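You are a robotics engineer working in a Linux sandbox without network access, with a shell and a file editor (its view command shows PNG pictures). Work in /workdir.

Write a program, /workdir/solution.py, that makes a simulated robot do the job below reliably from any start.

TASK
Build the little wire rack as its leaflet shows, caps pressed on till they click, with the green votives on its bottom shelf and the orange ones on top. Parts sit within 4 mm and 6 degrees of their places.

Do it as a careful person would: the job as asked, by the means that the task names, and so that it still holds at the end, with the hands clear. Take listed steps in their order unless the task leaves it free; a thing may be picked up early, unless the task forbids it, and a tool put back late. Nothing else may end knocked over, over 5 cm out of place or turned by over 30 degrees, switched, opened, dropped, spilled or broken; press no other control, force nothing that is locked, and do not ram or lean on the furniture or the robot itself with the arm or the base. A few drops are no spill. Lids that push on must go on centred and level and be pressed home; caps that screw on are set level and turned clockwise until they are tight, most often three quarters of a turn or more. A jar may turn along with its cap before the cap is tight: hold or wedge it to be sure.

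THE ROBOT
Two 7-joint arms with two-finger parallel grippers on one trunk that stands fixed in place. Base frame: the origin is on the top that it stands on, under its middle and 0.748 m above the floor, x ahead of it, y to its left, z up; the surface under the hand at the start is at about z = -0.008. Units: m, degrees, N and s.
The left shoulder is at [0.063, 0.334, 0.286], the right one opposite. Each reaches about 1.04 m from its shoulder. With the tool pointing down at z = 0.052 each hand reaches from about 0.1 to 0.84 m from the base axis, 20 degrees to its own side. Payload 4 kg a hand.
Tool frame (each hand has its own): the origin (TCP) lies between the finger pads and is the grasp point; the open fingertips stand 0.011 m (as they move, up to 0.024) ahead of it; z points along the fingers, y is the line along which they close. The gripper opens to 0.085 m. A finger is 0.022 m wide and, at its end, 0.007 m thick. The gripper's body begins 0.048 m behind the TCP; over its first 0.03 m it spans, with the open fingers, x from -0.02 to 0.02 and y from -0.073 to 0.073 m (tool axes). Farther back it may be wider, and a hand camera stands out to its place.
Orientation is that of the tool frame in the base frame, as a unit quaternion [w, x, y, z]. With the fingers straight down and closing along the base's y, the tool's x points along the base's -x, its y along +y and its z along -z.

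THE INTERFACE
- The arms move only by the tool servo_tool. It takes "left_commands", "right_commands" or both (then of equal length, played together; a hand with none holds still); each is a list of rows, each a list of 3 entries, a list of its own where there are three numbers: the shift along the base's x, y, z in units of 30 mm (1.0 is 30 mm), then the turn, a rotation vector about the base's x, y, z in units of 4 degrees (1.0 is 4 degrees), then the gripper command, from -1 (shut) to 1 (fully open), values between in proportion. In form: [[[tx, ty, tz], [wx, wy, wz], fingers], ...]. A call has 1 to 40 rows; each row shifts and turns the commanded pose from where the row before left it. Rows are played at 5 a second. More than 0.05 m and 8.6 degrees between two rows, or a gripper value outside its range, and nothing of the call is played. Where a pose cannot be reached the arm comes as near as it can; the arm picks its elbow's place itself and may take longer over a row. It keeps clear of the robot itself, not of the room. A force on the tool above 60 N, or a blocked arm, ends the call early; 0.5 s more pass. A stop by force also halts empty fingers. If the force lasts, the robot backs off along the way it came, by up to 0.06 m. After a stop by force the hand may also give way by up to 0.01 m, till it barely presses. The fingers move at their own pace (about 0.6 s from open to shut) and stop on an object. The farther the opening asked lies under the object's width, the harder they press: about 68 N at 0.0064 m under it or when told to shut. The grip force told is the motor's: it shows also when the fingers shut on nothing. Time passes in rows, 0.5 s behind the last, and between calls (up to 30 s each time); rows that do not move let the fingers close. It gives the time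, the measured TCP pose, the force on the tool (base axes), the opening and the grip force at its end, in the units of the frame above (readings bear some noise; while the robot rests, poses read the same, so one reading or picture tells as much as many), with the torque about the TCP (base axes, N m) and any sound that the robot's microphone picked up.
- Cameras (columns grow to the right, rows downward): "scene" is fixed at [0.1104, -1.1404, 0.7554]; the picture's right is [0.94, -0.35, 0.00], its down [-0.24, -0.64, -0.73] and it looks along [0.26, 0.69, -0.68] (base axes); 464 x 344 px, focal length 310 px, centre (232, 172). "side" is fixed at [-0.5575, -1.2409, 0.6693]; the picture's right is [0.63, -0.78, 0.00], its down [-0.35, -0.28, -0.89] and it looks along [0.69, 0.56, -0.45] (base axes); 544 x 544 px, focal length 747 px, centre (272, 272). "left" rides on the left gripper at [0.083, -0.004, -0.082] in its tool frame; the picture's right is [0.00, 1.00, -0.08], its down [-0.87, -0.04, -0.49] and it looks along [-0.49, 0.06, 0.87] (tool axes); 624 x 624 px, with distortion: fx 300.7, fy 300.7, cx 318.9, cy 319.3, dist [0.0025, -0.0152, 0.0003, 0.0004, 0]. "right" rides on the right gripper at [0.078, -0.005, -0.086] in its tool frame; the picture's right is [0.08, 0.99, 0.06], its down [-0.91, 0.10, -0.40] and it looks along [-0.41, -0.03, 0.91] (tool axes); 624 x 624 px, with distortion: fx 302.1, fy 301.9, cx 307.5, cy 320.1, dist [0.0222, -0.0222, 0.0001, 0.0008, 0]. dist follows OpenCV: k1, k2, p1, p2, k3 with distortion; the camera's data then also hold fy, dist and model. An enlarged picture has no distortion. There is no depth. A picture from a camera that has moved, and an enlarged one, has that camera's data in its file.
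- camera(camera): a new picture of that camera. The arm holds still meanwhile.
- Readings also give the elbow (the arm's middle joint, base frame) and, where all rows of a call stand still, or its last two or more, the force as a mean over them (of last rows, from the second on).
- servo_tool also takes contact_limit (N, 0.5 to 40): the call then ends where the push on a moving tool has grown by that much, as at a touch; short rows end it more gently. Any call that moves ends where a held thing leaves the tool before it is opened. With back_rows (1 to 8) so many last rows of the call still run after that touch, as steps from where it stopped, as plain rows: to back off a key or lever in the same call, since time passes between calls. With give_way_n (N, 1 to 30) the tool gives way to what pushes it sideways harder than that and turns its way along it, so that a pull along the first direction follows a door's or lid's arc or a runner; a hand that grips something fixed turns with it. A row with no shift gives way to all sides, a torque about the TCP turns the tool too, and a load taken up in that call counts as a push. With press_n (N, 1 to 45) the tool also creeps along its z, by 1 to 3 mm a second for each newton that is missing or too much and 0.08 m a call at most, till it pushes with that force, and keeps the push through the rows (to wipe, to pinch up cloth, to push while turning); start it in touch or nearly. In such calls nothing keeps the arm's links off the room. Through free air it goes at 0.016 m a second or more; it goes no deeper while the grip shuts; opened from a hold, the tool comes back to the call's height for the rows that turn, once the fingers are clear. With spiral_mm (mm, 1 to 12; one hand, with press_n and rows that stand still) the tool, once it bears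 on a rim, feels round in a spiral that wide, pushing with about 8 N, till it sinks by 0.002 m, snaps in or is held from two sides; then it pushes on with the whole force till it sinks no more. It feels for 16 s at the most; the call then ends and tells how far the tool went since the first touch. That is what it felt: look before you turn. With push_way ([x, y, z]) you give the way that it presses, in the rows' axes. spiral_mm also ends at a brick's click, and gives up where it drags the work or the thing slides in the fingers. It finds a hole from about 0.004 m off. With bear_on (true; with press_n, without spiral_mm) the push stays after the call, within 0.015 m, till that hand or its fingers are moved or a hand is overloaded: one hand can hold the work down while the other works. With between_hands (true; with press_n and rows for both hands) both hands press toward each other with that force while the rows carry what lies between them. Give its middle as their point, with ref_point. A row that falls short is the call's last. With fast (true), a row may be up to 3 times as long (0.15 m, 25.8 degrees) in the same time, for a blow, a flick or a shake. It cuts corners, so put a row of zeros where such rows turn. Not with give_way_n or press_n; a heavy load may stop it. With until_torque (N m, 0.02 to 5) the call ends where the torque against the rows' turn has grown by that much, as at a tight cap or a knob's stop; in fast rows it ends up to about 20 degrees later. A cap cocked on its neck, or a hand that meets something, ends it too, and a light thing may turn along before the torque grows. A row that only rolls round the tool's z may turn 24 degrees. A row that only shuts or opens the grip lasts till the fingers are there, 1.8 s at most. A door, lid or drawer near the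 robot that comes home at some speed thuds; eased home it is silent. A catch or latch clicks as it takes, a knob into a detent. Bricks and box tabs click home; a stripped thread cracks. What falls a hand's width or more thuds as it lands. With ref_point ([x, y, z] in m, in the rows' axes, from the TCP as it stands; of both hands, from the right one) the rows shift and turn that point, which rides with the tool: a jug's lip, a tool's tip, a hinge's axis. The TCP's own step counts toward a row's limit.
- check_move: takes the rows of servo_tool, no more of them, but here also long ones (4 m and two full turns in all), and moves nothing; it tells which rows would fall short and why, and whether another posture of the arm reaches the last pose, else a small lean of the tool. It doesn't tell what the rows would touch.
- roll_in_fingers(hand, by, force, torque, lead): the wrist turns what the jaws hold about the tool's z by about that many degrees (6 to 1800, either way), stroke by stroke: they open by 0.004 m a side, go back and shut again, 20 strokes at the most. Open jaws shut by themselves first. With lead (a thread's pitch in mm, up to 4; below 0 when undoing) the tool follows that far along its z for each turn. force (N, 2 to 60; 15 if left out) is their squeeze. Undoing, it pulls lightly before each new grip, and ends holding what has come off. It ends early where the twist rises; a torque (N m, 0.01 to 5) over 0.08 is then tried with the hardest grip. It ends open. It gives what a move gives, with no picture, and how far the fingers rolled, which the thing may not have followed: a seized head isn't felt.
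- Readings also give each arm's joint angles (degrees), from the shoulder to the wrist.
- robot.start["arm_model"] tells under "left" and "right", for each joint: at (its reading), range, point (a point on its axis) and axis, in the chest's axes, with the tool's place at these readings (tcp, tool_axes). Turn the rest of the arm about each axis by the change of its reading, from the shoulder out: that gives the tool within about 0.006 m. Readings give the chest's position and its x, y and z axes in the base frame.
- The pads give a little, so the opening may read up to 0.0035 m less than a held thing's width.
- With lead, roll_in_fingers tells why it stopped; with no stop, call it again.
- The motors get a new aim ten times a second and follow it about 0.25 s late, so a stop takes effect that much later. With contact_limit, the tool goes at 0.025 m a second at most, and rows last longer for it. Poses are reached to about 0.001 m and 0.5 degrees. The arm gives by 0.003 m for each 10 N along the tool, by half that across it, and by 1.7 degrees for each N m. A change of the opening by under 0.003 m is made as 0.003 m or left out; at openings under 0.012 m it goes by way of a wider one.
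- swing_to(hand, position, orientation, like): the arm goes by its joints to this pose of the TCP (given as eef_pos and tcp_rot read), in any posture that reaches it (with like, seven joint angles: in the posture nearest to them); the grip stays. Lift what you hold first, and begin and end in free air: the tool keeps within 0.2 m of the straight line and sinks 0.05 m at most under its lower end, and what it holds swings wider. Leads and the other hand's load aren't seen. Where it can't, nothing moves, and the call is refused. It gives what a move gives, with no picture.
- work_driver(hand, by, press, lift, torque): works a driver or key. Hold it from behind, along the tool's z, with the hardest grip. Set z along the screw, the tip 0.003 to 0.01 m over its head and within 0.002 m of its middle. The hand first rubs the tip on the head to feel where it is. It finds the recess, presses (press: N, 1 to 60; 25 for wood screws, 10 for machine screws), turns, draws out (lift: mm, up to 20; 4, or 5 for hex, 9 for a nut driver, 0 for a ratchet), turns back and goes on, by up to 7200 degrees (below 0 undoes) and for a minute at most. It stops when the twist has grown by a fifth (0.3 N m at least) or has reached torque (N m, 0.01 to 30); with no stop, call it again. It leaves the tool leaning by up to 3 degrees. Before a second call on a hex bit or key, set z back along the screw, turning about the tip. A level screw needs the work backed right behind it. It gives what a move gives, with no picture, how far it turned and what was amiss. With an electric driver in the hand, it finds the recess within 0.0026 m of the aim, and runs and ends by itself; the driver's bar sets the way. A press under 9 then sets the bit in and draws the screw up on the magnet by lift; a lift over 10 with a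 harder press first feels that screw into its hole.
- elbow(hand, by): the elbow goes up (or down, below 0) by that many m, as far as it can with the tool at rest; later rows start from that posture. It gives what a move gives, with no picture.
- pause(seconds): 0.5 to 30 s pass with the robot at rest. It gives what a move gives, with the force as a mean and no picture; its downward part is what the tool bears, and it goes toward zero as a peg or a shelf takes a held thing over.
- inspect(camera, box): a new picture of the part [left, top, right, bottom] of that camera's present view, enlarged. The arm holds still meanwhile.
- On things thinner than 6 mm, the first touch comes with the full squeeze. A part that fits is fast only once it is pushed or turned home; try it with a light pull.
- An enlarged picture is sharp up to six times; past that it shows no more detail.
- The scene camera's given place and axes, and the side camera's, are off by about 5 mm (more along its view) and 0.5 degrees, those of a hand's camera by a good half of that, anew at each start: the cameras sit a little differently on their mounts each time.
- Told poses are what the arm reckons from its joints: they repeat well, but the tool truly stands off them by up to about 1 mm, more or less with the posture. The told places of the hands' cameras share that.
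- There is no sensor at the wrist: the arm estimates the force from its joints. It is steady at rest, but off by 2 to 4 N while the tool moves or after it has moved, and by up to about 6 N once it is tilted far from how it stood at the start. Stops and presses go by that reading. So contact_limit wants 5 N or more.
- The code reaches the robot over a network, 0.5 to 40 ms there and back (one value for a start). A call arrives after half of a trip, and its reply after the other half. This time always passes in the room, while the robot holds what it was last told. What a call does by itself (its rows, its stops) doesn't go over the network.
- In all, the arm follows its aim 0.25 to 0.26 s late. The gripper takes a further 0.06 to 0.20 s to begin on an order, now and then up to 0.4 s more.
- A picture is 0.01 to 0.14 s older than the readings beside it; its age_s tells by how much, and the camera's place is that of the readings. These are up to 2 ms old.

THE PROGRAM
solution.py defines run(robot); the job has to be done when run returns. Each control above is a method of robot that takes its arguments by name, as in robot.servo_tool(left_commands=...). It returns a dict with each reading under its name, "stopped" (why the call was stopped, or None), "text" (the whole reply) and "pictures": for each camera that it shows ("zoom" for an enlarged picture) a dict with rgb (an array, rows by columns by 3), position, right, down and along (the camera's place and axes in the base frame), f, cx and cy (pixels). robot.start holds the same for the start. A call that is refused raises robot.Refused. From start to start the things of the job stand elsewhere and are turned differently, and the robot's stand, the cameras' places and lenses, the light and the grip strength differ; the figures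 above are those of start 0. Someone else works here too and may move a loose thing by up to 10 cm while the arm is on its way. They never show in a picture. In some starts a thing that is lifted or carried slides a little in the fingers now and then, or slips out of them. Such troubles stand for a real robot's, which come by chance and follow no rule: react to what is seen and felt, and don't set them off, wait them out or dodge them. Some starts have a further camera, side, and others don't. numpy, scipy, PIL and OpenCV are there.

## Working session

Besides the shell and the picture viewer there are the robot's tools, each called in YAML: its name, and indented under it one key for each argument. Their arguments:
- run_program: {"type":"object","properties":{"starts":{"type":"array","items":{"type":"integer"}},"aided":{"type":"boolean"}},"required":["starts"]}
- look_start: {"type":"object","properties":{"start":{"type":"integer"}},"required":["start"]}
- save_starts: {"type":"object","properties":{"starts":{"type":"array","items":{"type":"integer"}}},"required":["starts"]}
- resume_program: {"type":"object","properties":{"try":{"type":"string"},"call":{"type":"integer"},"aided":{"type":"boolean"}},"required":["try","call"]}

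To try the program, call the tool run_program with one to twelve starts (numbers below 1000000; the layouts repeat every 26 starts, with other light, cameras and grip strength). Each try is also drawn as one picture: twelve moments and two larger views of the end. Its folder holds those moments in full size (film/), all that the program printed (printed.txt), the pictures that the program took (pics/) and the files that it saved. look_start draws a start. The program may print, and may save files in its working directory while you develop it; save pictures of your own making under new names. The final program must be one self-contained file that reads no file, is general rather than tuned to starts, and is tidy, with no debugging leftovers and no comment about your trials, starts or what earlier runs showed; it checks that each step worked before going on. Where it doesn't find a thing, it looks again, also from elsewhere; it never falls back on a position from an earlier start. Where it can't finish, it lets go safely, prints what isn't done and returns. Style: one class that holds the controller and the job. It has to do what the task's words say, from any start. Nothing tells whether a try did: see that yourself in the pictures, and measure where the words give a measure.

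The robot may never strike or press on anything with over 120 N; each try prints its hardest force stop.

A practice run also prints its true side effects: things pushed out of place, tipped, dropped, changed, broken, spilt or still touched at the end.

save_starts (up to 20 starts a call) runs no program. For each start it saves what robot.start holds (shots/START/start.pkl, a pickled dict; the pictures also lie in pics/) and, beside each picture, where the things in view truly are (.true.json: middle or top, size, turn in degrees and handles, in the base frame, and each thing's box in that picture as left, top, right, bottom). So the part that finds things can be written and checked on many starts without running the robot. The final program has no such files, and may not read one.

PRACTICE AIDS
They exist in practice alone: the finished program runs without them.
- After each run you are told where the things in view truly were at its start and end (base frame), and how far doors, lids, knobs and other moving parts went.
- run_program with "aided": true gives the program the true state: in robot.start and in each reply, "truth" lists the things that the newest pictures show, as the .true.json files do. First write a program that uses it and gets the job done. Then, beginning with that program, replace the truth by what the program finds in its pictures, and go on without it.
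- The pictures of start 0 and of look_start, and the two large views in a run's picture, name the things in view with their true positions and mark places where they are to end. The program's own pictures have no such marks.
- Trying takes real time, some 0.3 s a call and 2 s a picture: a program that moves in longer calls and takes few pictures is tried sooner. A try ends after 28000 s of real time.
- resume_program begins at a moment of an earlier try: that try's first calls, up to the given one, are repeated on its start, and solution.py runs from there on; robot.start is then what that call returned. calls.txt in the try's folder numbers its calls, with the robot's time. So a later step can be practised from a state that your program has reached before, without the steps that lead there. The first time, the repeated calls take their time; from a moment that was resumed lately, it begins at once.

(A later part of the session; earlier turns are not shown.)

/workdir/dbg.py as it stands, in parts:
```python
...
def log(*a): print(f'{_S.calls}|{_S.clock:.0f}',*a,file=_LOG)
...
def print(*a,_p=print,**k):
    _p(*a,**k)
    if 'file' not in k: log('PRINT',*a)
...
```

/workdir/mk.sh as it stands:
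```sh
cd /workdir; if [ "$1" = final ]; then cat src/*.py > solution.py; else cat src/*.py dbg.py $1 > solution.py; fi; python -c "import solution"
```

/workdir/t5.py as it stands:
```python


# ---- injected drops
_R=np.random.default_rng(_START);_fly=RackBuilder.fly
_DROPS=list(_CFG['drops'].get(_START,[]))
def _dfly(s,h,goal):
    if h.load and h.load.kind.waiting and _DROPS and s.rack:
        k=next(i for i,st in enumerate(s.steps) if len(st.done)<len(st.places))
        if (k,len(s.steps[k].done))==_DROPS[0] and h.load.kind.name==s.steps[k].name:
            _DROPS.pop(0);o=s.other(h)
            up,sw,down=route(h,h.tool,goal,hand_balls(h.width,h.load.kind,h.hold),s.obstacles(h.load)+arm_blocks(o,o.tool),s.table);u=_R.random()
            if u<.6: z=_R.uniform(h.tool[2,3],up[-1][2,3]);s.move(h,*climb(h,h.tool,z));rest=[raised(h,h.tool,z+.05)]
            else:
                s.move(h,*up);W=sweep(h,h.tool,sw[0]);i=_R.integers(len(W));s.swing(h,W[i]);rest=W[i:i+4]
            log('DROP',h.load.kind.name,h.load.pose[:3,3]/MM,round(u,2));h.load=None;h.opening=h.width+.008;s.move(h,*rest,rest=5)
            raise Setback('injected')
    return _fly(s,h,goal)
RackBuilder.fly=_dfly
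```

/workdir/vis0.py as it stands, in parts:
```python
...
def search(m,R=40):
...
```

run_program:
  starts: [111,112,113,114,115,116,117,118,119,120,121,122]

```text
start 111: the program ran to its end; ended at 976 s after 707 calls; force stops 0; side effects: none; picture: runs/032_start111/film.png
truly, at the start (base frame, m): footed wire shelf middle [0.351, -0.315, 0.018], turned -88.0 degrees; long post middle [0.514, -0.476, 0.076], turned -172.0 degrees; long post middle [0.503, -0.241, 0.076], turned -23.0 degrees; long post middle [0.46, -0.414, 0.076], turned -163.0 degrees; long post middle [0.515, -0.439, 0.076], turned 89.0 degrees; small wire shelf middle [0.27, -0.023, 0.007], turned -88.0 degrees; short post middle [0.473, -0.454, 0.062], turned 30.0 degrees; short post middle [0.529, -0.209, 0.062], turned 62.0 degrees; short post middle [0.474, -0.211, 0.062], turned 179.0 degrees; short post middle [0.474, -0.249, 0.062], turned -11.0 degrees; small wire shelf middle [0.216, -0.582, 0.007], turned 28.0 degrees; guard rail middle [0.537, -0.587, 0.027], turned 102.0 degrees; guard rail middle [0.496, -0.595, 0.027], turned 102.0 degrees; green votive middle [0.418, -0.125, 0.025], turned -86.0 degrees; green votive middle [0.457, 0.072, 0.025], turned -56.0 degrees; orange votive middle [0.521, -0.139, 0.025], turned -96.0 degrees
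truly, at the end (base frame, m): footed wire shelf middle [0.352, -0.315, 0.018], turned -88.0 degrees; long post middle [0.298, -0.425, 0.083], turned -172.0 degrees; long post middle [0.406, -0.205, 0.083], turned -20.0 degrees; long post middle [0.291, -0.209, 0.083], turned -116.0 degrees; long post middle [0.413, -0.421, 0.083], turned 91.0 degrees; small wire shelf middle [0.352, -0.315, 0.203], turned -88.0 degrees; short post middle [0.291, -0.209, 0.177], turned 77.0 degrees; short post middle [0.298, -0.425, 0.177], turned 19.0 degrees; short post middle [0.413, -0.421, 0.177], turned 151.0 degrees; short post middle [0.406, -0.205, 0.177], turned -10.0 degrees; small wire shelf middle [0.352, -0.315, 0.122], turned 92.0 degrees; guard rail middle [0.288, -0.316, 0.222], turned 92.0 degrees; guard rail middle [0.417, -0.312, 0.222], turned 92.0 degrees; green votive middle [0.353, -0.352, 0.046], turned -129.0 degrees; green votive middle [0.351, -0.277, 0.046], turned -84.0 degrees; orange votive middle [0.353, -0.351, 0.236], turned -110.0 degrees
The rack is built and stocked.

start 112: the program ran to its end; ended at 926 s after 689 calls; force stops 0; side effects: none; picture: runs/032_start112/film.png
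truly, at the start (base frame, m): footed wire shelf middle [0.363, -0.423, 0.01], turned -87.0 degrees; long post middle [0.509, -0.477, 0.064], turned -1.0 degrees; long post middle [0.468, -0.354, 0.064], turned -18.0 degrees; long post middle [0.5, -0.356, 0.064], turned 13.0 degrees; long post middle [0.492, -0.515, 0.064], turned 93.0 degrees; small wire shelf middle [0.221, -0.192, 0.0], turned -111.0 degrees; short post middle [0.514, -0.533, 0.05], turned 41.0 degrees; short post middle [0.521, -0.31, 0.05], turned -19.0 degrees; short post middle [0.455, -0.305, 0.05], turned 10.0 degrees; short post middle [0.473, -0.495, 0.05], turned 100.0 degrees; small wire shelf middle [0.365, -0.704, 0.0], turned -91.0 degrees; guard rail middle [0.568, -0.673, 0.019], turned 100.0 degrees; guard rail middle [0.531, -0.68, 0.019], turned 100.0 degrees; green votive middle [0.374, -0.279, 0.017], turned -76.0 degrees; green votive middle [0.506, -0.201, 0.017], turned -110.0 degrees; orange votive middle [0.546, -0.02, 0.017], turned -12.0 degrees
truly, at the end (base frame, m): footed wire shelf middle [0.363, -0.424, 0.01], turned -87.0 degrees; long post middle [0.411, -0.324, 0.069], turned 17.0 degrees; long post middle [0.306, -0.329, 0.069], turned -15.0 degrees; long post middle [0.42, -0.52, 0.069], turned -14.0 degrees; long post middle [0.315, -0.525, 0.069], turned 81.0 degrees; small wire shelf middle [0.363, -0.424, 0.105], turned 93.0 degrees; short post middle [0.411, -0.324, 0.155], turned 73.0 degrees; short post middle [0.42, -0.52, 0.155], turned -46.0 degrees; short post middle [0.315, -0.525, 0.155], turned -32.0 degrees; short post middle [0.306, -0.329, 0.155], turned 118.0 degrees; small wire shelf middle [0.363, -0.424, 0.178], turned -87.0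 degrees; guard rail middle [0.305, -0.426, 0.195], turned 93.0 degrees; guard rail middle [0.422, -0.421, 0.195], turned 93.0 degrees; green votive middle [0.361, -0.39, 0.036], turned 122.0 degrees; green votive middle [0.364, -0.458, 0.036], turned -152.0 degrees; orange votive middle [0.364, -0.459, 0.208], turned -70.0 degrees
The rack is built and stocked.

start 113: the program ran to its end; ended at 967 s after 677 calls; force stops 0; side effects: none; picture: runs/032_start113/film.png
truly, at the start (base frame, m): footed wire shelf middle [0.205, 0.06, 0.008], turned -93.0 degrees; long post middle [0.484, 0.152, 0.064], turned 112.0 degrees; long post middle [0.435, 0.177, 0.064], turned 51.0 degrees; long post middle [0.468, -0.093, 0.064], turned 125.0 degrees; long post middle [0.435, -0.098, 0.064], turned 19.0 degrees; small wire shelf middle [0.267, 0.333, -0.002], turned -72.0 degrees; short post middle [0.431, -0.051, 0.05], turned 91.0 degrees; short post middle [0.479, 0.185, 0.05], turned 51.0 degrees; short post middle [0.47, -0.058, 0.05], turned 64.0 degrees; short post middle [0.463, 0.126, 0.05], turned 52.0 degrees; small wire shelf middle [0.265, -0.237, -0.002], turned -97.0 degrees; guard rail middle [0.545, -0.237, 0.017], turned 97.0 degrees; guard rail middle [0.506, -0.242, 0.017], turned 97.0 degrees; green votive middle [0.409, 0.328, 0.016], turned -100.0 degrees; green votive middle [0.417, 0.401, 0.016], turned -177.0 degrees; orange votive middle [0.484, 0.033, 0.016], turned -69.0 degrees
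truly, at the end (base frame, m): footed wire shelf middle [0.205, 0.06, 0.008], turned -93.0 degrees; long post middle [0.144, -0.039, 0.07], turned 95.0 degrees; long post middle [0.254, -0.046, 0.07], turned 4.0 degrees; long post middle [0.157, 0.166, 0.07], turned 137.0 degrees; long post middle [0.266, 0.16, 0.07], turned 31.0 degrees; small wire shelf middle [0.205, 0.06, 0.184], turned 87.0 degrees; short post middle [0.145, -0.039, 0.16], turned 57.0 degrees; short post middle [0.266, 0.16, 0.16], turned 38.0 degrees; short post middle [0.254, -0.046, 0.16], turned 46.0 degrees; short post middle [0.157, 0.166, 0.16], turned 18.0 degrees; small wire shelf middle [0.205, 0.059, 0.108], turned -93.0 degrees; guard rail middle [0.144, 0.063, 0.202], turned 87.0 degrees; guard rail middle [0.267, 0.057, 0.202], turned 87.0 degrees; green votive middle [0.208, 0.095, 0.035], turned -163.0 degrees; green votive middle [0.204, 0.024, 0.035], turned 105.0 degrees; orange votive middle [0.204, 0.025, 0.216], turned -42.0 degrees
The rack is built and stocked.

start 114: the program ran to its end; ended at 1059 s after 729 calls; force stops 0; side effects: none; picture: runs/032_start114/film.png
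truly, at the start (base frame, m): footed wire shelf middle [0.209, -0.279, 0.009], turned 95.0 degrees; long post middle [0.465, -0.385, 0.068], turned 127.0 degrees; long post middle [0.456, -0.344, 0.068], turned -69.0 degrees; long post middle [0.419, -0.349, 0.068], turned -143.0 degrees; long post middle [0.443, -0.403, 0.068], turned -148.0 degrees; small wire shelf middle [0.218, 0.014, -0.002], turned -179.0 degrees; short post middle [0.495, -0.199, 0.053], turned -111.0 degrees; short post middle [0.484, -0.165, 0.053], turned -60.0 degrees; short post middle [0.45, -0.174, 0.053], turned 165.0 degrees; short post middle [0.435, -0.212, 0.053], turned 156.0 degrees; small wire shelf middle [0.203, -0.531, -0.002], turned 5.0 degrees; guard rail middle [0.42, -0.541, 0.018], turned 88.0 degrees; guard rail middle [0.379, -0.539, 0.018], turned 88.0 degrees; green votive middle [0.417, 0.026, 0.017], turned 105.0 degrees; green votive middle [0.477, -0.017, 0.017], turned 36.0 degrees; orange votive middle [0.604, 0.043, 0.017], turned 43.0 degrees
truly, at the end (base frame, m): footed wire shelf middle [0.21, -0.278, 0.009], turned 95.0 degrees; long post middle [0.277, -0.38, 0.074], turned 116.0 degrees; long post middle [0.163, -0.391, 0.074], turned -108.0 degrees; long post middle [0.143, -0.176, 0.074], turned 147.0 degrees; long post middle [0.257, -0.165, 0.074], turned -98.0 degrees; small wire shelf middle [0.21, -0.278, 0.114], turned -85.0 degrees; short post middle [0.163, -0.391, 0.169], turned -106.0 degrees; short post middle [0.277, -0.38, 0.169], turned -99.0 degrees; short post middle [0.257, -0.164, 0.169], turned -174.0 degrees; short post middle [0.143, -0.176, 0.169], turned 130.0 degrees; small wire shelf middle [0.211, -0.278, 0.194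], turned 95.0 degrees; guard rail middle [0.146, -0.284, 0.213], turned -85.0 degrees; guard rail middle [0.275, -0.272, 0.213], turned 96.0 degrees; green votive middle [0.213, -0.315, 0.038], turned 65.0 degrees; green votive middle [0.207, -0.241, 0.038], turned -3.0 degrees; orange votive middle [0.207, -0.24, 0.227], turned 34.0 degrees
The rack is built and stocked.

start 115: the program ran to its end; ended at 1072 s after 801 calls; force stops 0; side effects: none; picture: runs/032_start115/film.png
truly, at the start (base frame, m): footed wire shelf middle [0.328, -0.03, 0.016], turned -94.0 degrees; long post middle [0.515, -0.153, 0.076], turned 92.0 degrees; long post middle [0.509, 0.068, 0.076], turned 15.0 degrees; long post middle [0.492, -0.088, 0.076], turned -147.0 degrees; long post middle [0.486, -0.134, 0.076], turned -154.0 degrees; small wire shelf middle [0.243, 0.264, 0.005], turned -87.0 degrees; short post middle [0.504, 0.028, 0.061], turned -140.0 degrees; short post middle [0.474, 0.06, 0.061], turned 42.0 degrees; short post middle [0.537, -0.101, 0.061], turned -137.0 degrees; short post middle [0.471, 0.011, 0.061], turned -132.0 degrees; small wire shelf middle [0.24, -0.254, 0.005], turned -177.0 degrees; guard rail middle [0.473, -0.331, 0.025], turned 102.0 degrees; guard rail middle [0.432, -0.339, 0.025], turned 102.0 degrees; green votive middle [0.393, 0.398, 0.024], turned -71.0 degrees; green votive middle [0.378, 0.248, 0.024], turned -84.0 degrees; orange votive middle [0.408, 0.166, 0.024], turned -47.0 degrees
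truly, at the end (base frame, m): footed wire shelf middle [0.328, -0.029, 0.016], turned -94.0 degrees; long post middle [0.263, -0.135, 0.082], turned 73.0 degrees; long post middle [0.393, 0.077, 0.082], turned 11.0 degrees; long post middle [0.276, 0.084, 0.082], turned -151.0 degrees; long post middle [0.379, -0.142, 0.082], turned -157.0 degrees; small wire shelf middle [0.328, -0.03, 0.204], turned -93.0 degrees; short post middle [0.379, -0.143, 0.178], turned -144.0 degrees; short post middle [0.262, -0.135, 0.178], turned 39.0 degrees; short post middle [0.276, 0.083, 0.178], turned -95.0 degrees; short post middle [0.393, 0.077, 0.178], turned -120.0 degrees; small wire shelf middle [0.328, -0.029, 0.122], turned -94.0 degrees; guard rail middle [0.262, -0.026, 0.223], turned -94.0 degrees; guard rail middle [0.393, -0.034, 0.223], turned 87.0 degrees; green votive middle [0.326, -0.068, 0.045], turned -136.0 degrees; green votive middle [0.331, 0.008, 0.045], turned -119.0 degrees; orange votive middle [0.325, -0.067, 0.237], turned -53.0 degrees
The rack is built and stocked.

start 116: the program ran to its end; ended at 1014 s after 706 calls; force stops 0; side effects: none; picture: runs/032_start116/film.png
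truly, at the start (base frame, m): footed wire shelf middle [0.237, -0.386, 0.01], turned 92.0 degrees; long post middle [0.523, -0.343, 0.066], turned -34.0 degrees; long post middle [0.5, -0.507, 0.066], turned 41.0 degrees; long post middle [0.475, -0.371, 0.066], turned -9.0 degrees; long post middle [0.458, -0.348, 0.066], turned 160.0 degrees; small wire shelf middle [0.188, -0.09, 0.0], turned -168.0 degrees; short post middle [0.507, -0.552, 0.052], turned 41.0 degrees; short post middle [0.485, -0.318, 0.052], turned -111.0 degrees; short post middle [0.532, -0.506, 0.052], turned -74.0 degrees; short post middle [0.549, -0.532, 0.052], turned -86.0 degrees; small wire shelf middle [0.343, -0.673, 0.0], turned -92.0 degrees; guard rail middle [0.505, -0.687, 0.019], turned 100.0 degrees; guard rail middle [0.467, -0.694, 0.019], turned 100.0 degrees; green votive middle [0.382, -0.374, 0.018], turned 135.0 degrees; green votive middle [0.462, -0.079, 0.018], turned -123.0 degrees; orange votive middle [0.612, -0.056, 0.018], turned 174.0 degrees
truly, at the end (base frame, m): footed wire shelf middle [0.237, -0.386, 0.01], turned 92.0 degrees; long post middle [0.179, -0.285, 0.072], turned -17.0 degrees; long post middle [0.186, -0.49, 0.072], turned 13.0 degrees; long post middle [0.288, -0.281, 0.072], turned 6.0 degrees; long post middle [0.295, -0.487, 0.072], turned 133.0 degrees; small wire shelf middle [0.237, -0.386, 0.11], turned 92.0 degrees; short post middle [0.186, -0.49, 0.162], turned 13.0 degrees; short post middle [0.179, -0.285, 0.162], turned -93.0 degrees; short post middle [0.295, -0.487, 0.162], turned -86.0 degrees; short post middle [0.289, -0.281, 0.162], turned -54.0 degrees; small wire shelf middle [0.237, -0.386, 0.186], turned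 -88.0 degrees; guard rail middle [0.176, -0.387, 0.204], turned 92.0 degrees; guard rail middle [0.299, -0.384, 0.204], turned 92.0 degrees; green votive middle [0.239, -0.421, 0.037], turned 123.0 degrees; green votive middle [0.237, -0.351, 0.037], turned -151.0 degrees; orange votive middle [0.237, -0.35, 0.217], turned 146.0 degrees
The rack is built and stocked.

start 117: the program ran to its end; ended at 969 s after 682 calls; force stops 0; side effects: none; picture: runs/032_start117/film.png
truly, at the start (base frame, m): footed wire shelf middle [0.209, -0.026, 0.016], turned 84.0 degrees; long post middle [0.449, 0.067, 0.076], turned -129.0 degrees; long post middle [0.446, 0.017, 0.076], turned 51.0 degrees; long post middle [0.359, -0.179, 0.076], turned -56.0 degrees; long post middle [0.361, -0.228, 0.076], turned 98.0 degrees; small wire shelf middle [0.245, 0.208, 0.006], turned 171.0 degrees; short post middle [0.473, 0.085, 0.061], turned -68.0 degrees; short post middle [0.397, -0.165, 0.061], turned -6.0 degrees; short post middle [0.418, -0.209, 0.061], turned -110.0 degrees; short post middle [0.472, 0.043, 0.061], turned 55.0 degrees; small wire shelf middle [0.195, -0.304, 0.006], turned -94.0 degrees; guard rail middle [0.511, -0.311, 0.026], turned 83.0 degrees; guard rail middle [0.47, -0.306, 0.026], turned 83.0 degrees; green votive middle [0.475, 0.266, 0.024], turned -129.0 degrees; green votive middle [0.436, -0.082, 0.024], turned -155.0 degrees; orange votive middle [0.562, 0.26, 0.024], turned 12.0 degrees
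truly, at the end (base frame, m): footed wire shelf middle [0.208, -0.027, 0.016], turned 83.0 degrees; long post middle [0.138, -0.128, 0.082], turned 89.0 degrees; long post middle [0.163, 0.088, 0.082], turned 14.0 degrees; long post middle [0.253, -0.142, 0.082], turned -63.0 degrees; long post middle [0.279, 0.074, 0.082], turned 107.0 degrees; small wire shelf middle [0.208, -0.027, 0.203], turned 83.0 degrees; short post middle [0.253, -0.142, 0.177], turned -106.0 degrees; short post middle [0.279, 0.074, 0.177], turned 2.0 degrees; short post middle [0.137, -0.128, 0.177], turned -132.0 degrees; short post middle [0.163, 0.088, 0.177], turned 18.0 degrees; small wire shelf middle [0.208, -0.027, 0.122], turned -97.0 degrees; guard rail middle [0.143, -0.019, 0.222], turned 84.0 degrees; guard rail middle [0.273, -0.034, 0.222], turned 83.0 degrees; green votive middle [0.213, 0.008, 0.045], turned 179.0 degrees; green votive middle [0.205, -0.065, 0.045], turned -176.0 degrees; orange votive middle [0.212, 0.008, 0.236], turned -40.0 degrees
The rack is built and stocked.

start 118: the program ran to its end; ended at 1011 s after 715 calls; force stops 0; side effects: none; picture: runs/032_start118/film.png
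truly, at the start (base frame, m): footed wire shelf middle [0.32, -0.33, 0.01], turned -91.0 degrees; long post middle [0.485, -0.266, 0.069], turned -149.0 degrees; long post middle [0.474, -0.386, 0.069], turned 70.0 degrees; long post middle [0.454, -0.358, 0.069], turned -38.0 degrees; long post middle [0.492, -0.209, 0.069], turned -2.0 degrees; small wire shelf middle [0.302, -0.058, -0.001], turned -89.0 degrees; short post middle [0.51, -0.247, 0.054], turned 0.0 degrees; short post middle [0.496, -0.41, 0.054], turned 154.0 degrees; short post middle [0.499, -0.354, 0.054], turned -32.0 degrees; short post middle [0.449, -0.245, 0.054], turned -109.0 degrees; small wire shelf middle [0.236, -0.592, -0.001], turned 125.0 degrees; guard rail middle [0.454, -0.568, 0.019], turned 96.0 degrees; guard rail middle [0.413, -0.572, 0.019], turned 96.0 degrees; green votive middle [0.606, 0.026, 0.018], turned -77.0 degrees; green votive middle [0.496, 0.056, 0.018], turned -152.0 degrees; orange votive middle [0.445, -0.042, 0.018], turned -94.0 degrees
truly, at the end (base frame, m): footed wire shelf middle [0.323, -0.333, 0.01], turned -91.0 degrees; long post middle [0.264, -0.441, 0.075], turned -180.0 degrees; long post middle [0.384, -0.225, 0.075], turned 98.0 degrees; long post middle [0.268, -0.223, 0.075], turned -12.0 degrees; long post middle [0.38, -0.443, 0.075], turned -33.0 degrees; small wire shelf middle [0.324, -0.333, 0.196], turned -91.0 degrees; short post middle [0.268, -0.223, 0.17], turned 15.0 degrees; short post middle [0.384, -0.226, 0.17], turned -177.0 degrees; short post middle [0.38, -0.443, 0.17], turned -48.0 degrees; short post middle [0.264, -0.441, 0.17], turned -155.0 degrees; small wire shelf middle [0.324, -0.332, 0.115], turned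 -91.0 degrees; guard rail middle [0.39, -0.334, 0.215], turned 89.0 degrees; guard rail middle [0.259, -0.331, 0.215], turned 89.0 degrees; green votive middle [0.325, -0.371, 0.038], turned -123.0 degrees; green votive middle [0.325, -0.297, 0.038], turned 176.0 degrees; orange votive middle [0.325, -0.372, 0.229], turned -140.0 degrees
The rack is built and stocked.

start 119: the program ran to its end; ended at 1023 s after 745 calls; force stops 0; side effects: none; picture: runs/032_start119/film.png
truly, at the start (base frame, m): footed wire shelf middle [0.223, -0.355, 0.017], turned -98.0 degrees; long post middle [0.418, -0.471, 0.071], turned 46.0 degrees; long post middle [0.429, -0.44, 0.071], turned 37.0 degrees; long post middle [0.392, -0.418, 0.071], turned 10.0 degrees; long post middle [0.378, -0.222, 0.071], turned -156.0 degrees; small wire shelf middle [0.203, -0.011, 0.007], turned 167.0 degrees; short post middle [0.435, -0.27, 0.057], turned 169.0 degrees; short post middle [0.42, -0.238, 0.057], turned 143.0 degrees; short post middle [0.387, -0.449, 0.057], turned 147.0 degrees; short post middle [0.394, -0.286, 0.057], turned -19.0 degrees; small wire shelf middle [0.249, -0.646, 0.007], turned -97.0 degrees; guard rail middle [0.441, -0.677, 0.025], turned 79.0 degrees; guard rail middle [0.403, -0.67, 0.025], turned 79.0 degrees; green votive middle [0.385, 0.028, 0.024], turned -88.0 degrees; green votive middle [0.159, -0.183, 0.024], turned -20.0 degrees; orange votive middle [0.441, -0.122, 0.024], turned 100.0 degrees
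truly, at the end (base frame, m): footed wire shelf middle [0.223, -0.356, 0.017], turned -98.0 degrees; long post middle [0.262, -0.462, 0.076], turned 37.0 degrees; long post middle [0.156, -0.446, 0.076], turned -61.0 degrees; long post middle [0.291, -0.264, 0.076], turned 47.0 degrees; long post middle [0.186, -0.249, 0.076], turned -178.0 degrees; small wire shelf middle [0.224, -0.355, 0.113], turned 82.0 degrees; short post middle [0.185, -0.249, 0.164], turned -169.0 degrees; short post middle [0.156, -0.446, 0.164], turned 76.0 degrees; short post middle [0.261, -0.462, 0.164], turned 141.0 degrees; short post middle [0.291, -0.264, 0.164], turned -12.0 degrees; small wire shelf middle [0.223, -0.355, 0.187], turned -99.0 degrees; guard rail middle [0.282, -0.364, 0.205], turned 81.0 degrees; guard rail middle [0.164, -0.346, 0.205], turned 81.0 degrees; green votive middle [0.228, -0.322, 0.043], turned -127.0 degrees; green votive middle [0.218, -0.39, 0.043], turned 1.0 degrees; orange votive middle [0.229, -0.321, 0.218], turned 77.0 degrees
Setback: a short post slipped out of the fingers; looking again.
The rack is built and stocked.

start 120: the program ran to its end; ended at 1386 s after 977 calls; force stops 0; side effects: none; picture: runs/032_start120/film.png
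truly, at the start (base frame, m): footed wire shelf middle [0.293, -0.43, 0.009], turned -93.0 degrees; long post middle [0.462, -0.533, 0.066], turned -88.0 degrees; long post middle [0.415, -0.354, 0.066], turned -53.0 degrees; long post middle [0.445, -0.31, 0.066], turned -116.0 degrees; long post middle [0.416, -0.523, 0.066], turned 19.0 degrees; small wire shelf middle [0.228, -0.115, -0.002], turned -78.0 degrees; short post middle [0.466, -0.33, 0.052], turned -40.0 degrees; short post middle [0.443, -0.483, 0.052], turned 171.0 degrees; short post middle [0.469, -0.5, 0.052], turned 43.0 degrees; short post middle [0.407, -0.317, 0.052], turned -12.0 degrees; small wire shelf middle [0.059, -0.627, -0.002], turned -5.0 degrees; guard rail middle [0.401, -0.69, 0.018], turned 72.0 degrees; guard rail middle [0.362, -0.678, 0.018], turned 72.0 degrees; green votive middle [0.374, -0.236, 0.017], turned -63.0 degrees; green votive middle [0.453, -0.175, 0.017], turned 103.0 degrees; orange votive middle [0.473, -0.027, 0.017], turned -132.0 degrees
truly, at the end (base frame, m): footed wire shelf middle [0.293, -0.43, 0.009], turned -94.0 degrees; long post middle [0.357, -0.328, 0.073], turned -62.0 degrees; long post middle [0.243, -0.321, 0.073], turned -35.0 degrees; long post middle [0.23, -0.532, 0.073], turned -165.0 degrees; long post middle [0.343, -0.539, 0.073], turned 13.0 degrees; small wire shelf middle [0.294, -0.43, 0.19], turned 86.0 degrees; short post middle [0.343, -0.539, 0.165], turned -74.0 degrees; short post middle [0.357, -0.328, 0.165], turned -163.0 degrees; short post middle [0.244, -0.321, 0.165], turned 70.0 degrees; short post middle [0.231, -0.532, 0.165], turned -60.0 degrees; small wire shelf middle [0.293, -0.43, 0.111],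 turned 87.0 degrees; guard rail middle [0.357, -0.433, 0.208], turned 86.0 degrees; guard rail middle [0.229, -0.425, 0.208], turned 86.0 degrees; green votive middle [0.296, -0.394, 0.037], turned -66.0 degrees; green votive middle [0.292, -0.467, 0.037], turned 54.0 degrees; orange votive middle [0.292, -0.467, 0.222], turned 165.0 degrees
Setback: a cap slipped out of the fingers; looking again.
Setback: a cap is not where it should be; looking again.
The rack is built and stocked.

start 121: the program ran to its end; ended at 1029 s after 721 calls; force stops 0; side effects: none; picture: runs/032_start121/film.png
truly, at the start (base frame, m): footed wire shelf middle [0.24, -0.069, 0.015], turned -96.0 degrees; long post middle [0.439, -0.021, 0.073], turned 3.0 degrees; long post middle [0.475, -0.042, 0.073], turned 156.0 degrees; long post middle [0.419, -0.095, 0.073], turned 152.0 degrees; long post middle [0.403, -0.126, 0.073], turned 48.0 degrees; small wire shelf middle [0.25, 0.212, 0.004], turned -134.0 degrees; short post middle [0.467, -0.12, 0.058], turned -144.0 degrees; short post middle [0.491, -0.011, 0.058], turned 69.0 degrees; short post middle [0.466, 0.012, 0.058], turned 115.0 degrees; short post middle [0.467, -0.153, 0.058], turned 26.0 degrees; small wire shelf middle [0.194, -0.345, 0.004], turned -93.0 degrees; guard rail middle [0.474, -0.404, 0.024], turned 77.0 degrees; guard rail middle [0.434, -0.395, 0.024], turned 77.0 degrees; green votive middle [0.534, 0.265, 0.022], turned -115.0 degrees; green votive middle [0.433, 0.227, 0.022], turned 122.0 degrees; orange votive middle [0.538, 0.167, 0.022], turned 88.0 degrees
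truly, at the end (base frame, m): footed wire shelf middle [0.241, -0.07, 0.015], turned -97.0 degrees; long post middle [0.285, -0.183, 0.079], turned -18.0 degrees; long post middle [0.31, 0.029, 0.079], turned 149.0 degrees; long post middle [0.172, -0.169, 0.079], turned 131.0 degrees; long post middle [0.197, 0.043, 0.079], turned 42.0 degrees; small wire shelf middle [0.24, -0.069, 0.197], turned 83.0 degrees; short post middle [0.197, 0.043, 0.172], turned -165.0 degrees; short post middle [0.285, -0.183, 0.172], turned 47.0 degrees; short post middle [0.31, 0.03, 0.172], turned 109.0 degrees; short post middle [0.171, -0.169, 0.172], turned 3.0 degrees; small wire shelf middle [0.241, -0.07, 0.118], turned -97.0 degrees; guard rail middle [0.306, -0.077, 0.216], turned 83.0 degrees; guard rail middle [0.177, -0.061, 0.216], turned 83.0 degrees; green votive middle [0.236, -0.107, 0.043], turned 178.0 degrees; green votive middle [0.246, -0.035, 0.043], turned 74.0 degrees; orange votive middle [0.245, -0.032, 0.23], turned 91.0 degrees
The rack is built and stocked.

start 122: the program ran to its end; ended at 1017 s after 691 calls; force stops 0; side effects: none; picture: runs/032_start122/film.png
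truly, at the start (base frame, m): footed wire shelf middle [0.225, -0.308, 0.012], turned -102.0 degrees; long post middle [0.358, -0.255, 0.065], turned -177.0 degrees; long post middle [0.381, -0.534, 0.065], turned 39.0 degrees; long post middle [0.344, -0.49, 0.065], turned -101.0 degrees; long post middle [0.357, -0.314, 0.065], turned -4.0 degrees; small wire shelf middle [0.191, -0.104, 0.002], turned -8.0 degrees; short post middle [0.37, -0.287, 0.052], turned 167.0 degrees; short post middle [0.387, -0.242, 0.052], turned 178.0 degrees; short post middle [0.415, -0.478, 0.052], turned -55.0 degrees; short post middle [0.371, -0.506, 0.052], turned 44.0 degrees; small wire shelf middle [0.206, -0.604, 0.002], turned 70.0 degrees; guard rail middle [0.42, -0.661, 0.02], turned 78.0 degrees; guard rail middle [0.384, -0.653, 0.02], turned 78.0 degrees; green votive middle [0.398, -0.399, 0.019], turned 53.0 degrees; green votive middle [0.409, 0.006, 0.019], turned 14.0 degrees; orange votive middle [0.278, 0.042, 0.019], turned -84.0 degrees
truly, at the end (base frame, m): footed wire shelf middle [0.225, -0.309, 0.012], turned -102.0 degrees; long post middle [0.194, -0.202, 0.071], turned 171.0 degrees; long post middle [0.154, -0.394, 0.071], turned 58.0 degrees; long post middle [0.256, -0.416, 0.071], turned -98.0 degrees; long post middle [0.297, -0.223, 0.071], turned 14.0 degrees; small wire shelf middle [0.226, -0.309, 0.18], turned -102.0 degrees; short post middle [0.297, -0.224, 0.157], turned -176.0 degrees; short post middle [0.257, -0.416, 0.157], turned 137.0 degrees; short post middle [0.195, -0.202, 0.157], turned 7.0 degrees; short post middle [0.154, -0.395, 0.157], turned 47.0 degrees; small wire shelf middle [0.225, -0.308, 0.107], turned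 -102.0 degrees; guard rail middle [0.283, -0.321, 0.197], turned 78.0 degrees; guard rail middle [0.167, -0.297, 0.197], turned -102.0 degrees; green votive middle [0.219, -0.344, 0.038], turned 42.0 degrees; green votive middle [0.233, -0.279, 0.038], turned -13.0 degrees; orange votive middle [0.234, -0.276, 0.21], turned -126.0 degrees
The rack is built and stocked.
```

```bash
cd /workdir && cat > z4.py <<'E'
import glob,re,sys,numpy as np
for f in sorted(glob.glob(f'runs/{sys.argv[1]}*/log.txt')):
    kind=None;out=[];snaps=0;mx=0
    L=open(f).read().split('\n')
    for i,l in enumerate(L):
        c=l.split('|')[0]
        if ' PLAN ' in l:
            kind=l.split('PLAN ')[1].split(' [')[0].rsplit(' ',1)[0]
            if 'ASIDE' in l: out.append(f'{c}:aside {kind}')
        if 'SEAT False' in l: out.append(f'{c}:SEATFALSE {kind}')
        if 'NONE' in l: out.append(f'{c}:NONE {l.split()[2]} {kind}')
        if 'spiral' in l or 'press' in l: out.append(f'{c}:spiral {kind}')
        if '!!' in l: out.append(f'{c}:'+l.split('!!')[1][:40])
        if 'snap' in l or 'click' in l: snaps+=1
        m=re.search(r'F \[(.*?)\]',l)
        if m: mx=max(mx,np.linalg.norm(np.array(m[1].replace('-',' -').split(),float)))
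        m=re.search(r'M feel #\d+ \[(.*?)\]',l)
        if m:
            v=np.array(m[1].replace('-',' -').split(),float)
            if abs(v[:3]).max()>2.8 or abs(v[3:]).max()>3: out.append(f'{c}:slid {kind} {v[2]} {v[4]}')
        if kind=='rail' and 'M put' in l:
            z=[float(re.search(r'\[(.*?)\]',x)[1].split()[-1]) for x in L[i+1:i+3]]
            if abs(z[0]-z[1]-35)>3: out.append(f'{c}:rail {z[0]-z[1]-35:.1f}')
    print(f.split('/')[1],'snaps',snaps,'maxF %.0f'%mx,L[-2].split('END')[-1],out)
E
python z4.py 032; cat > ends.py <<'E'
import glob,sys,cv2,numpy as np
ims=[]
for d in sorted(glob.glob(f'runs/{sys.argv[1]}*')):
    im=cv2.imread(sorted(glob.glob(d+'/film/*.png'))[-1])[20:380,130:530];im=np.clip(im*(120/np.median(im.max(2))),0,255).astype(np.uint8)
    cv2.putText(im,d.split('start')[1],(5,25),0,.8,(0,255,255),2);ims.append(im)
ims+=[ims[0]*0]*(-len(ims)%4);cv2.imwrite('v/a.png',np.vstack([np.hstack(ims[i:i+4]) for i in range(0,len(ims),4)]))
E
python ends.py 032
```

```text
032_start111 snaps 4 maxF 29  real 1461 cpu 46 MB 287 []
032_start112 snaps 4 maxF 21  real 1302 cpu 45 MB 290 []
032_start113 snaps 4 maxF 14  real 1262 cpu 50 MB 296 []
032_start114 snaps 4 maxF 31  real 1471 cpu 54 MB 295 ['162:NONE aim long post']
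032_start115 snaps 4 maxF 18  real 1368 cpu 50 MB 297 ['353:slid votive 4.6 0.0']
032_start116 snaps 4 maxF 26  real 1358 cpu 51 MB 291 []
032_start117 snaps 4 maxF 18  real 1346 cpu 48 MB 291 ['288:NONE aim shelf', '288:NONE aim shelf']
032_start118 snaps 4 maxF 23  real 1524 cpu 48 MB 287 []
032_start119 snaps 4 maxF 9  real 1274 cpu 53 MB 293 ['313:slid shelf 5.8 1.6', '382: pick a short post slipped out of the fi']
032_start120 snaps 4 maxF 36  real 1886 cpu 236 MB 294 ['122:aside cap', '146:aside cap', '467:slid shelf 3.2 0.5', '607: fly a cap slipped out of the fingers', '607: put a cap slipped out of the fingers', '645:aside cap', '717:NONE locate cap', '717: locate a cap is not where it should be', '717: pick a cap is not where it should be', '757:aside cap']
032_start121 snaps 4 maxF 38  real 1573 cpu 49 MB 288 ['162:NONE aim long post']
032_start122 snaps 4 maxF 18  real 1331 cpu 51 MB 287 []
```

View /workdir/v/a.png

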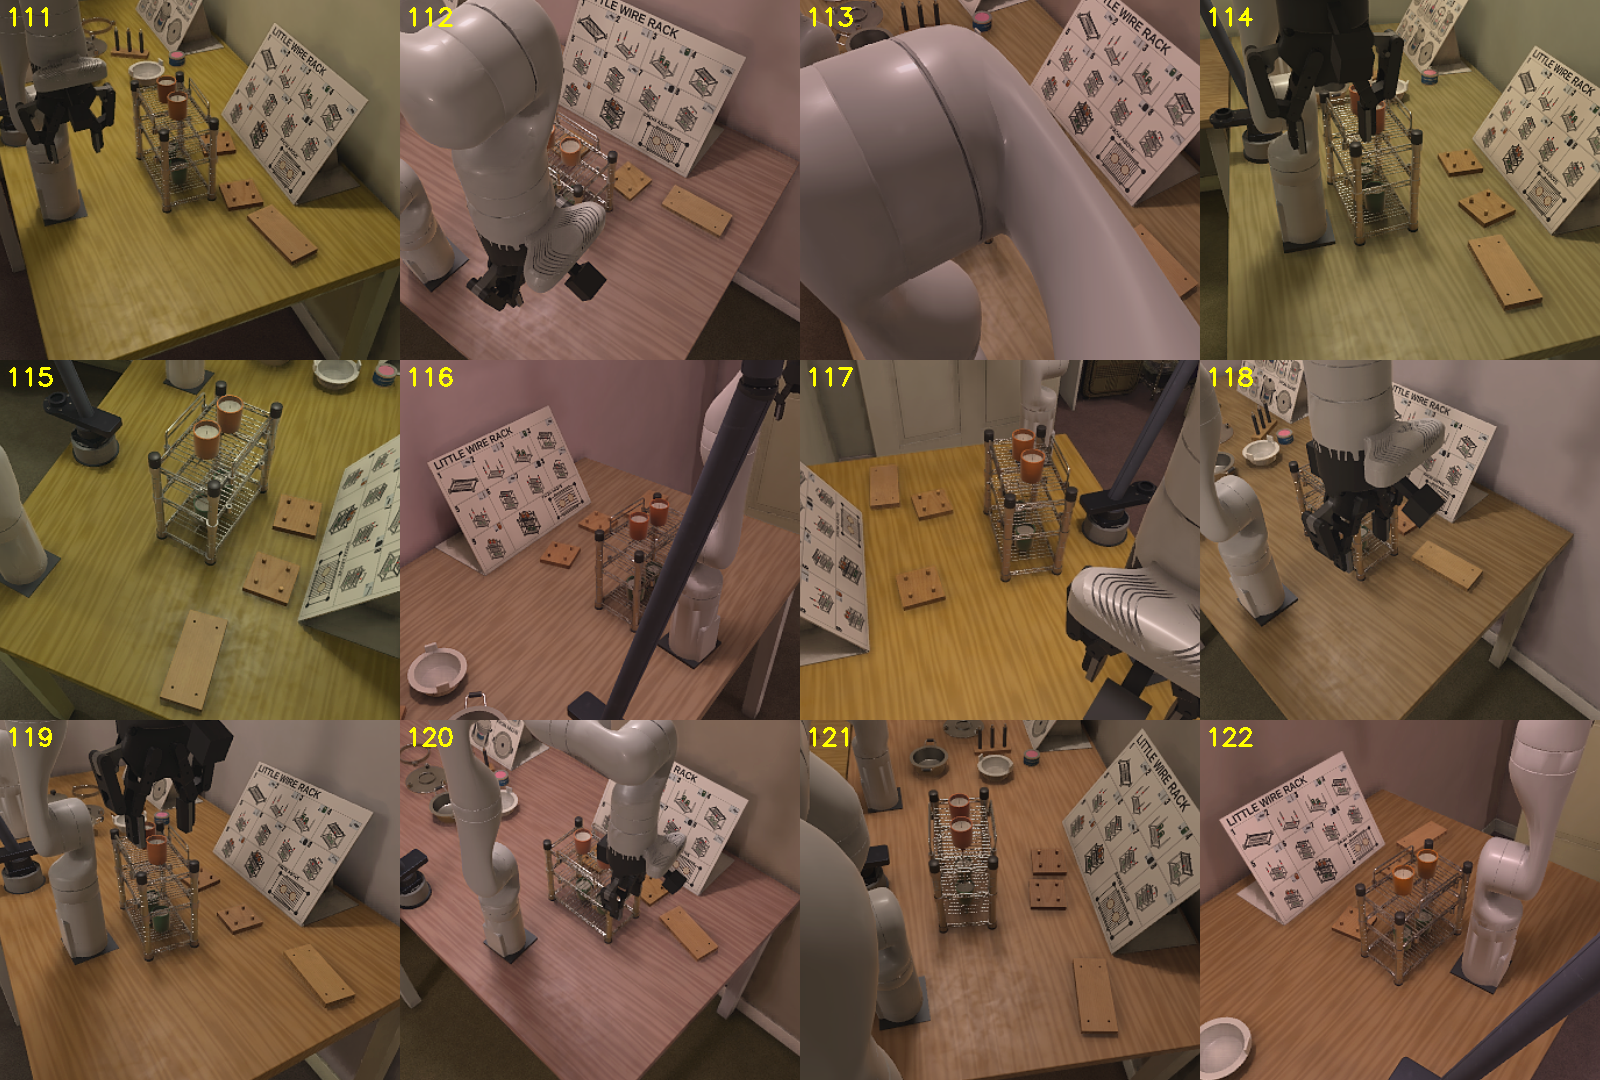

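```bash
cd /workdir && sh mk.sh final && cp solution.py final_v6.py && cp -r src src_v6 && cat > cfg.txt <<'E'
{'drops': {98: [(0, 2), (5, 3)], 99: [(1, 0), (4, 0)], 100: [(3, 3), (5, 1)], 101: [(2, 0), (7, 1)], 102: [(0, 2), (7, 0)], 103: [(1, 1), (5, 0)], 104: [(3, 1), (4, 0)], 105: [(2, 0), (5, 1)], 106: [(0, 2), (3, 1)], 107: [(5, 0), (7, 0)], 108: [(1, 0), (3, 0)], 109: [(0, 0), (5, 3)]}}
E
sh mk.sh t5.py
```

```text
(no output)
```

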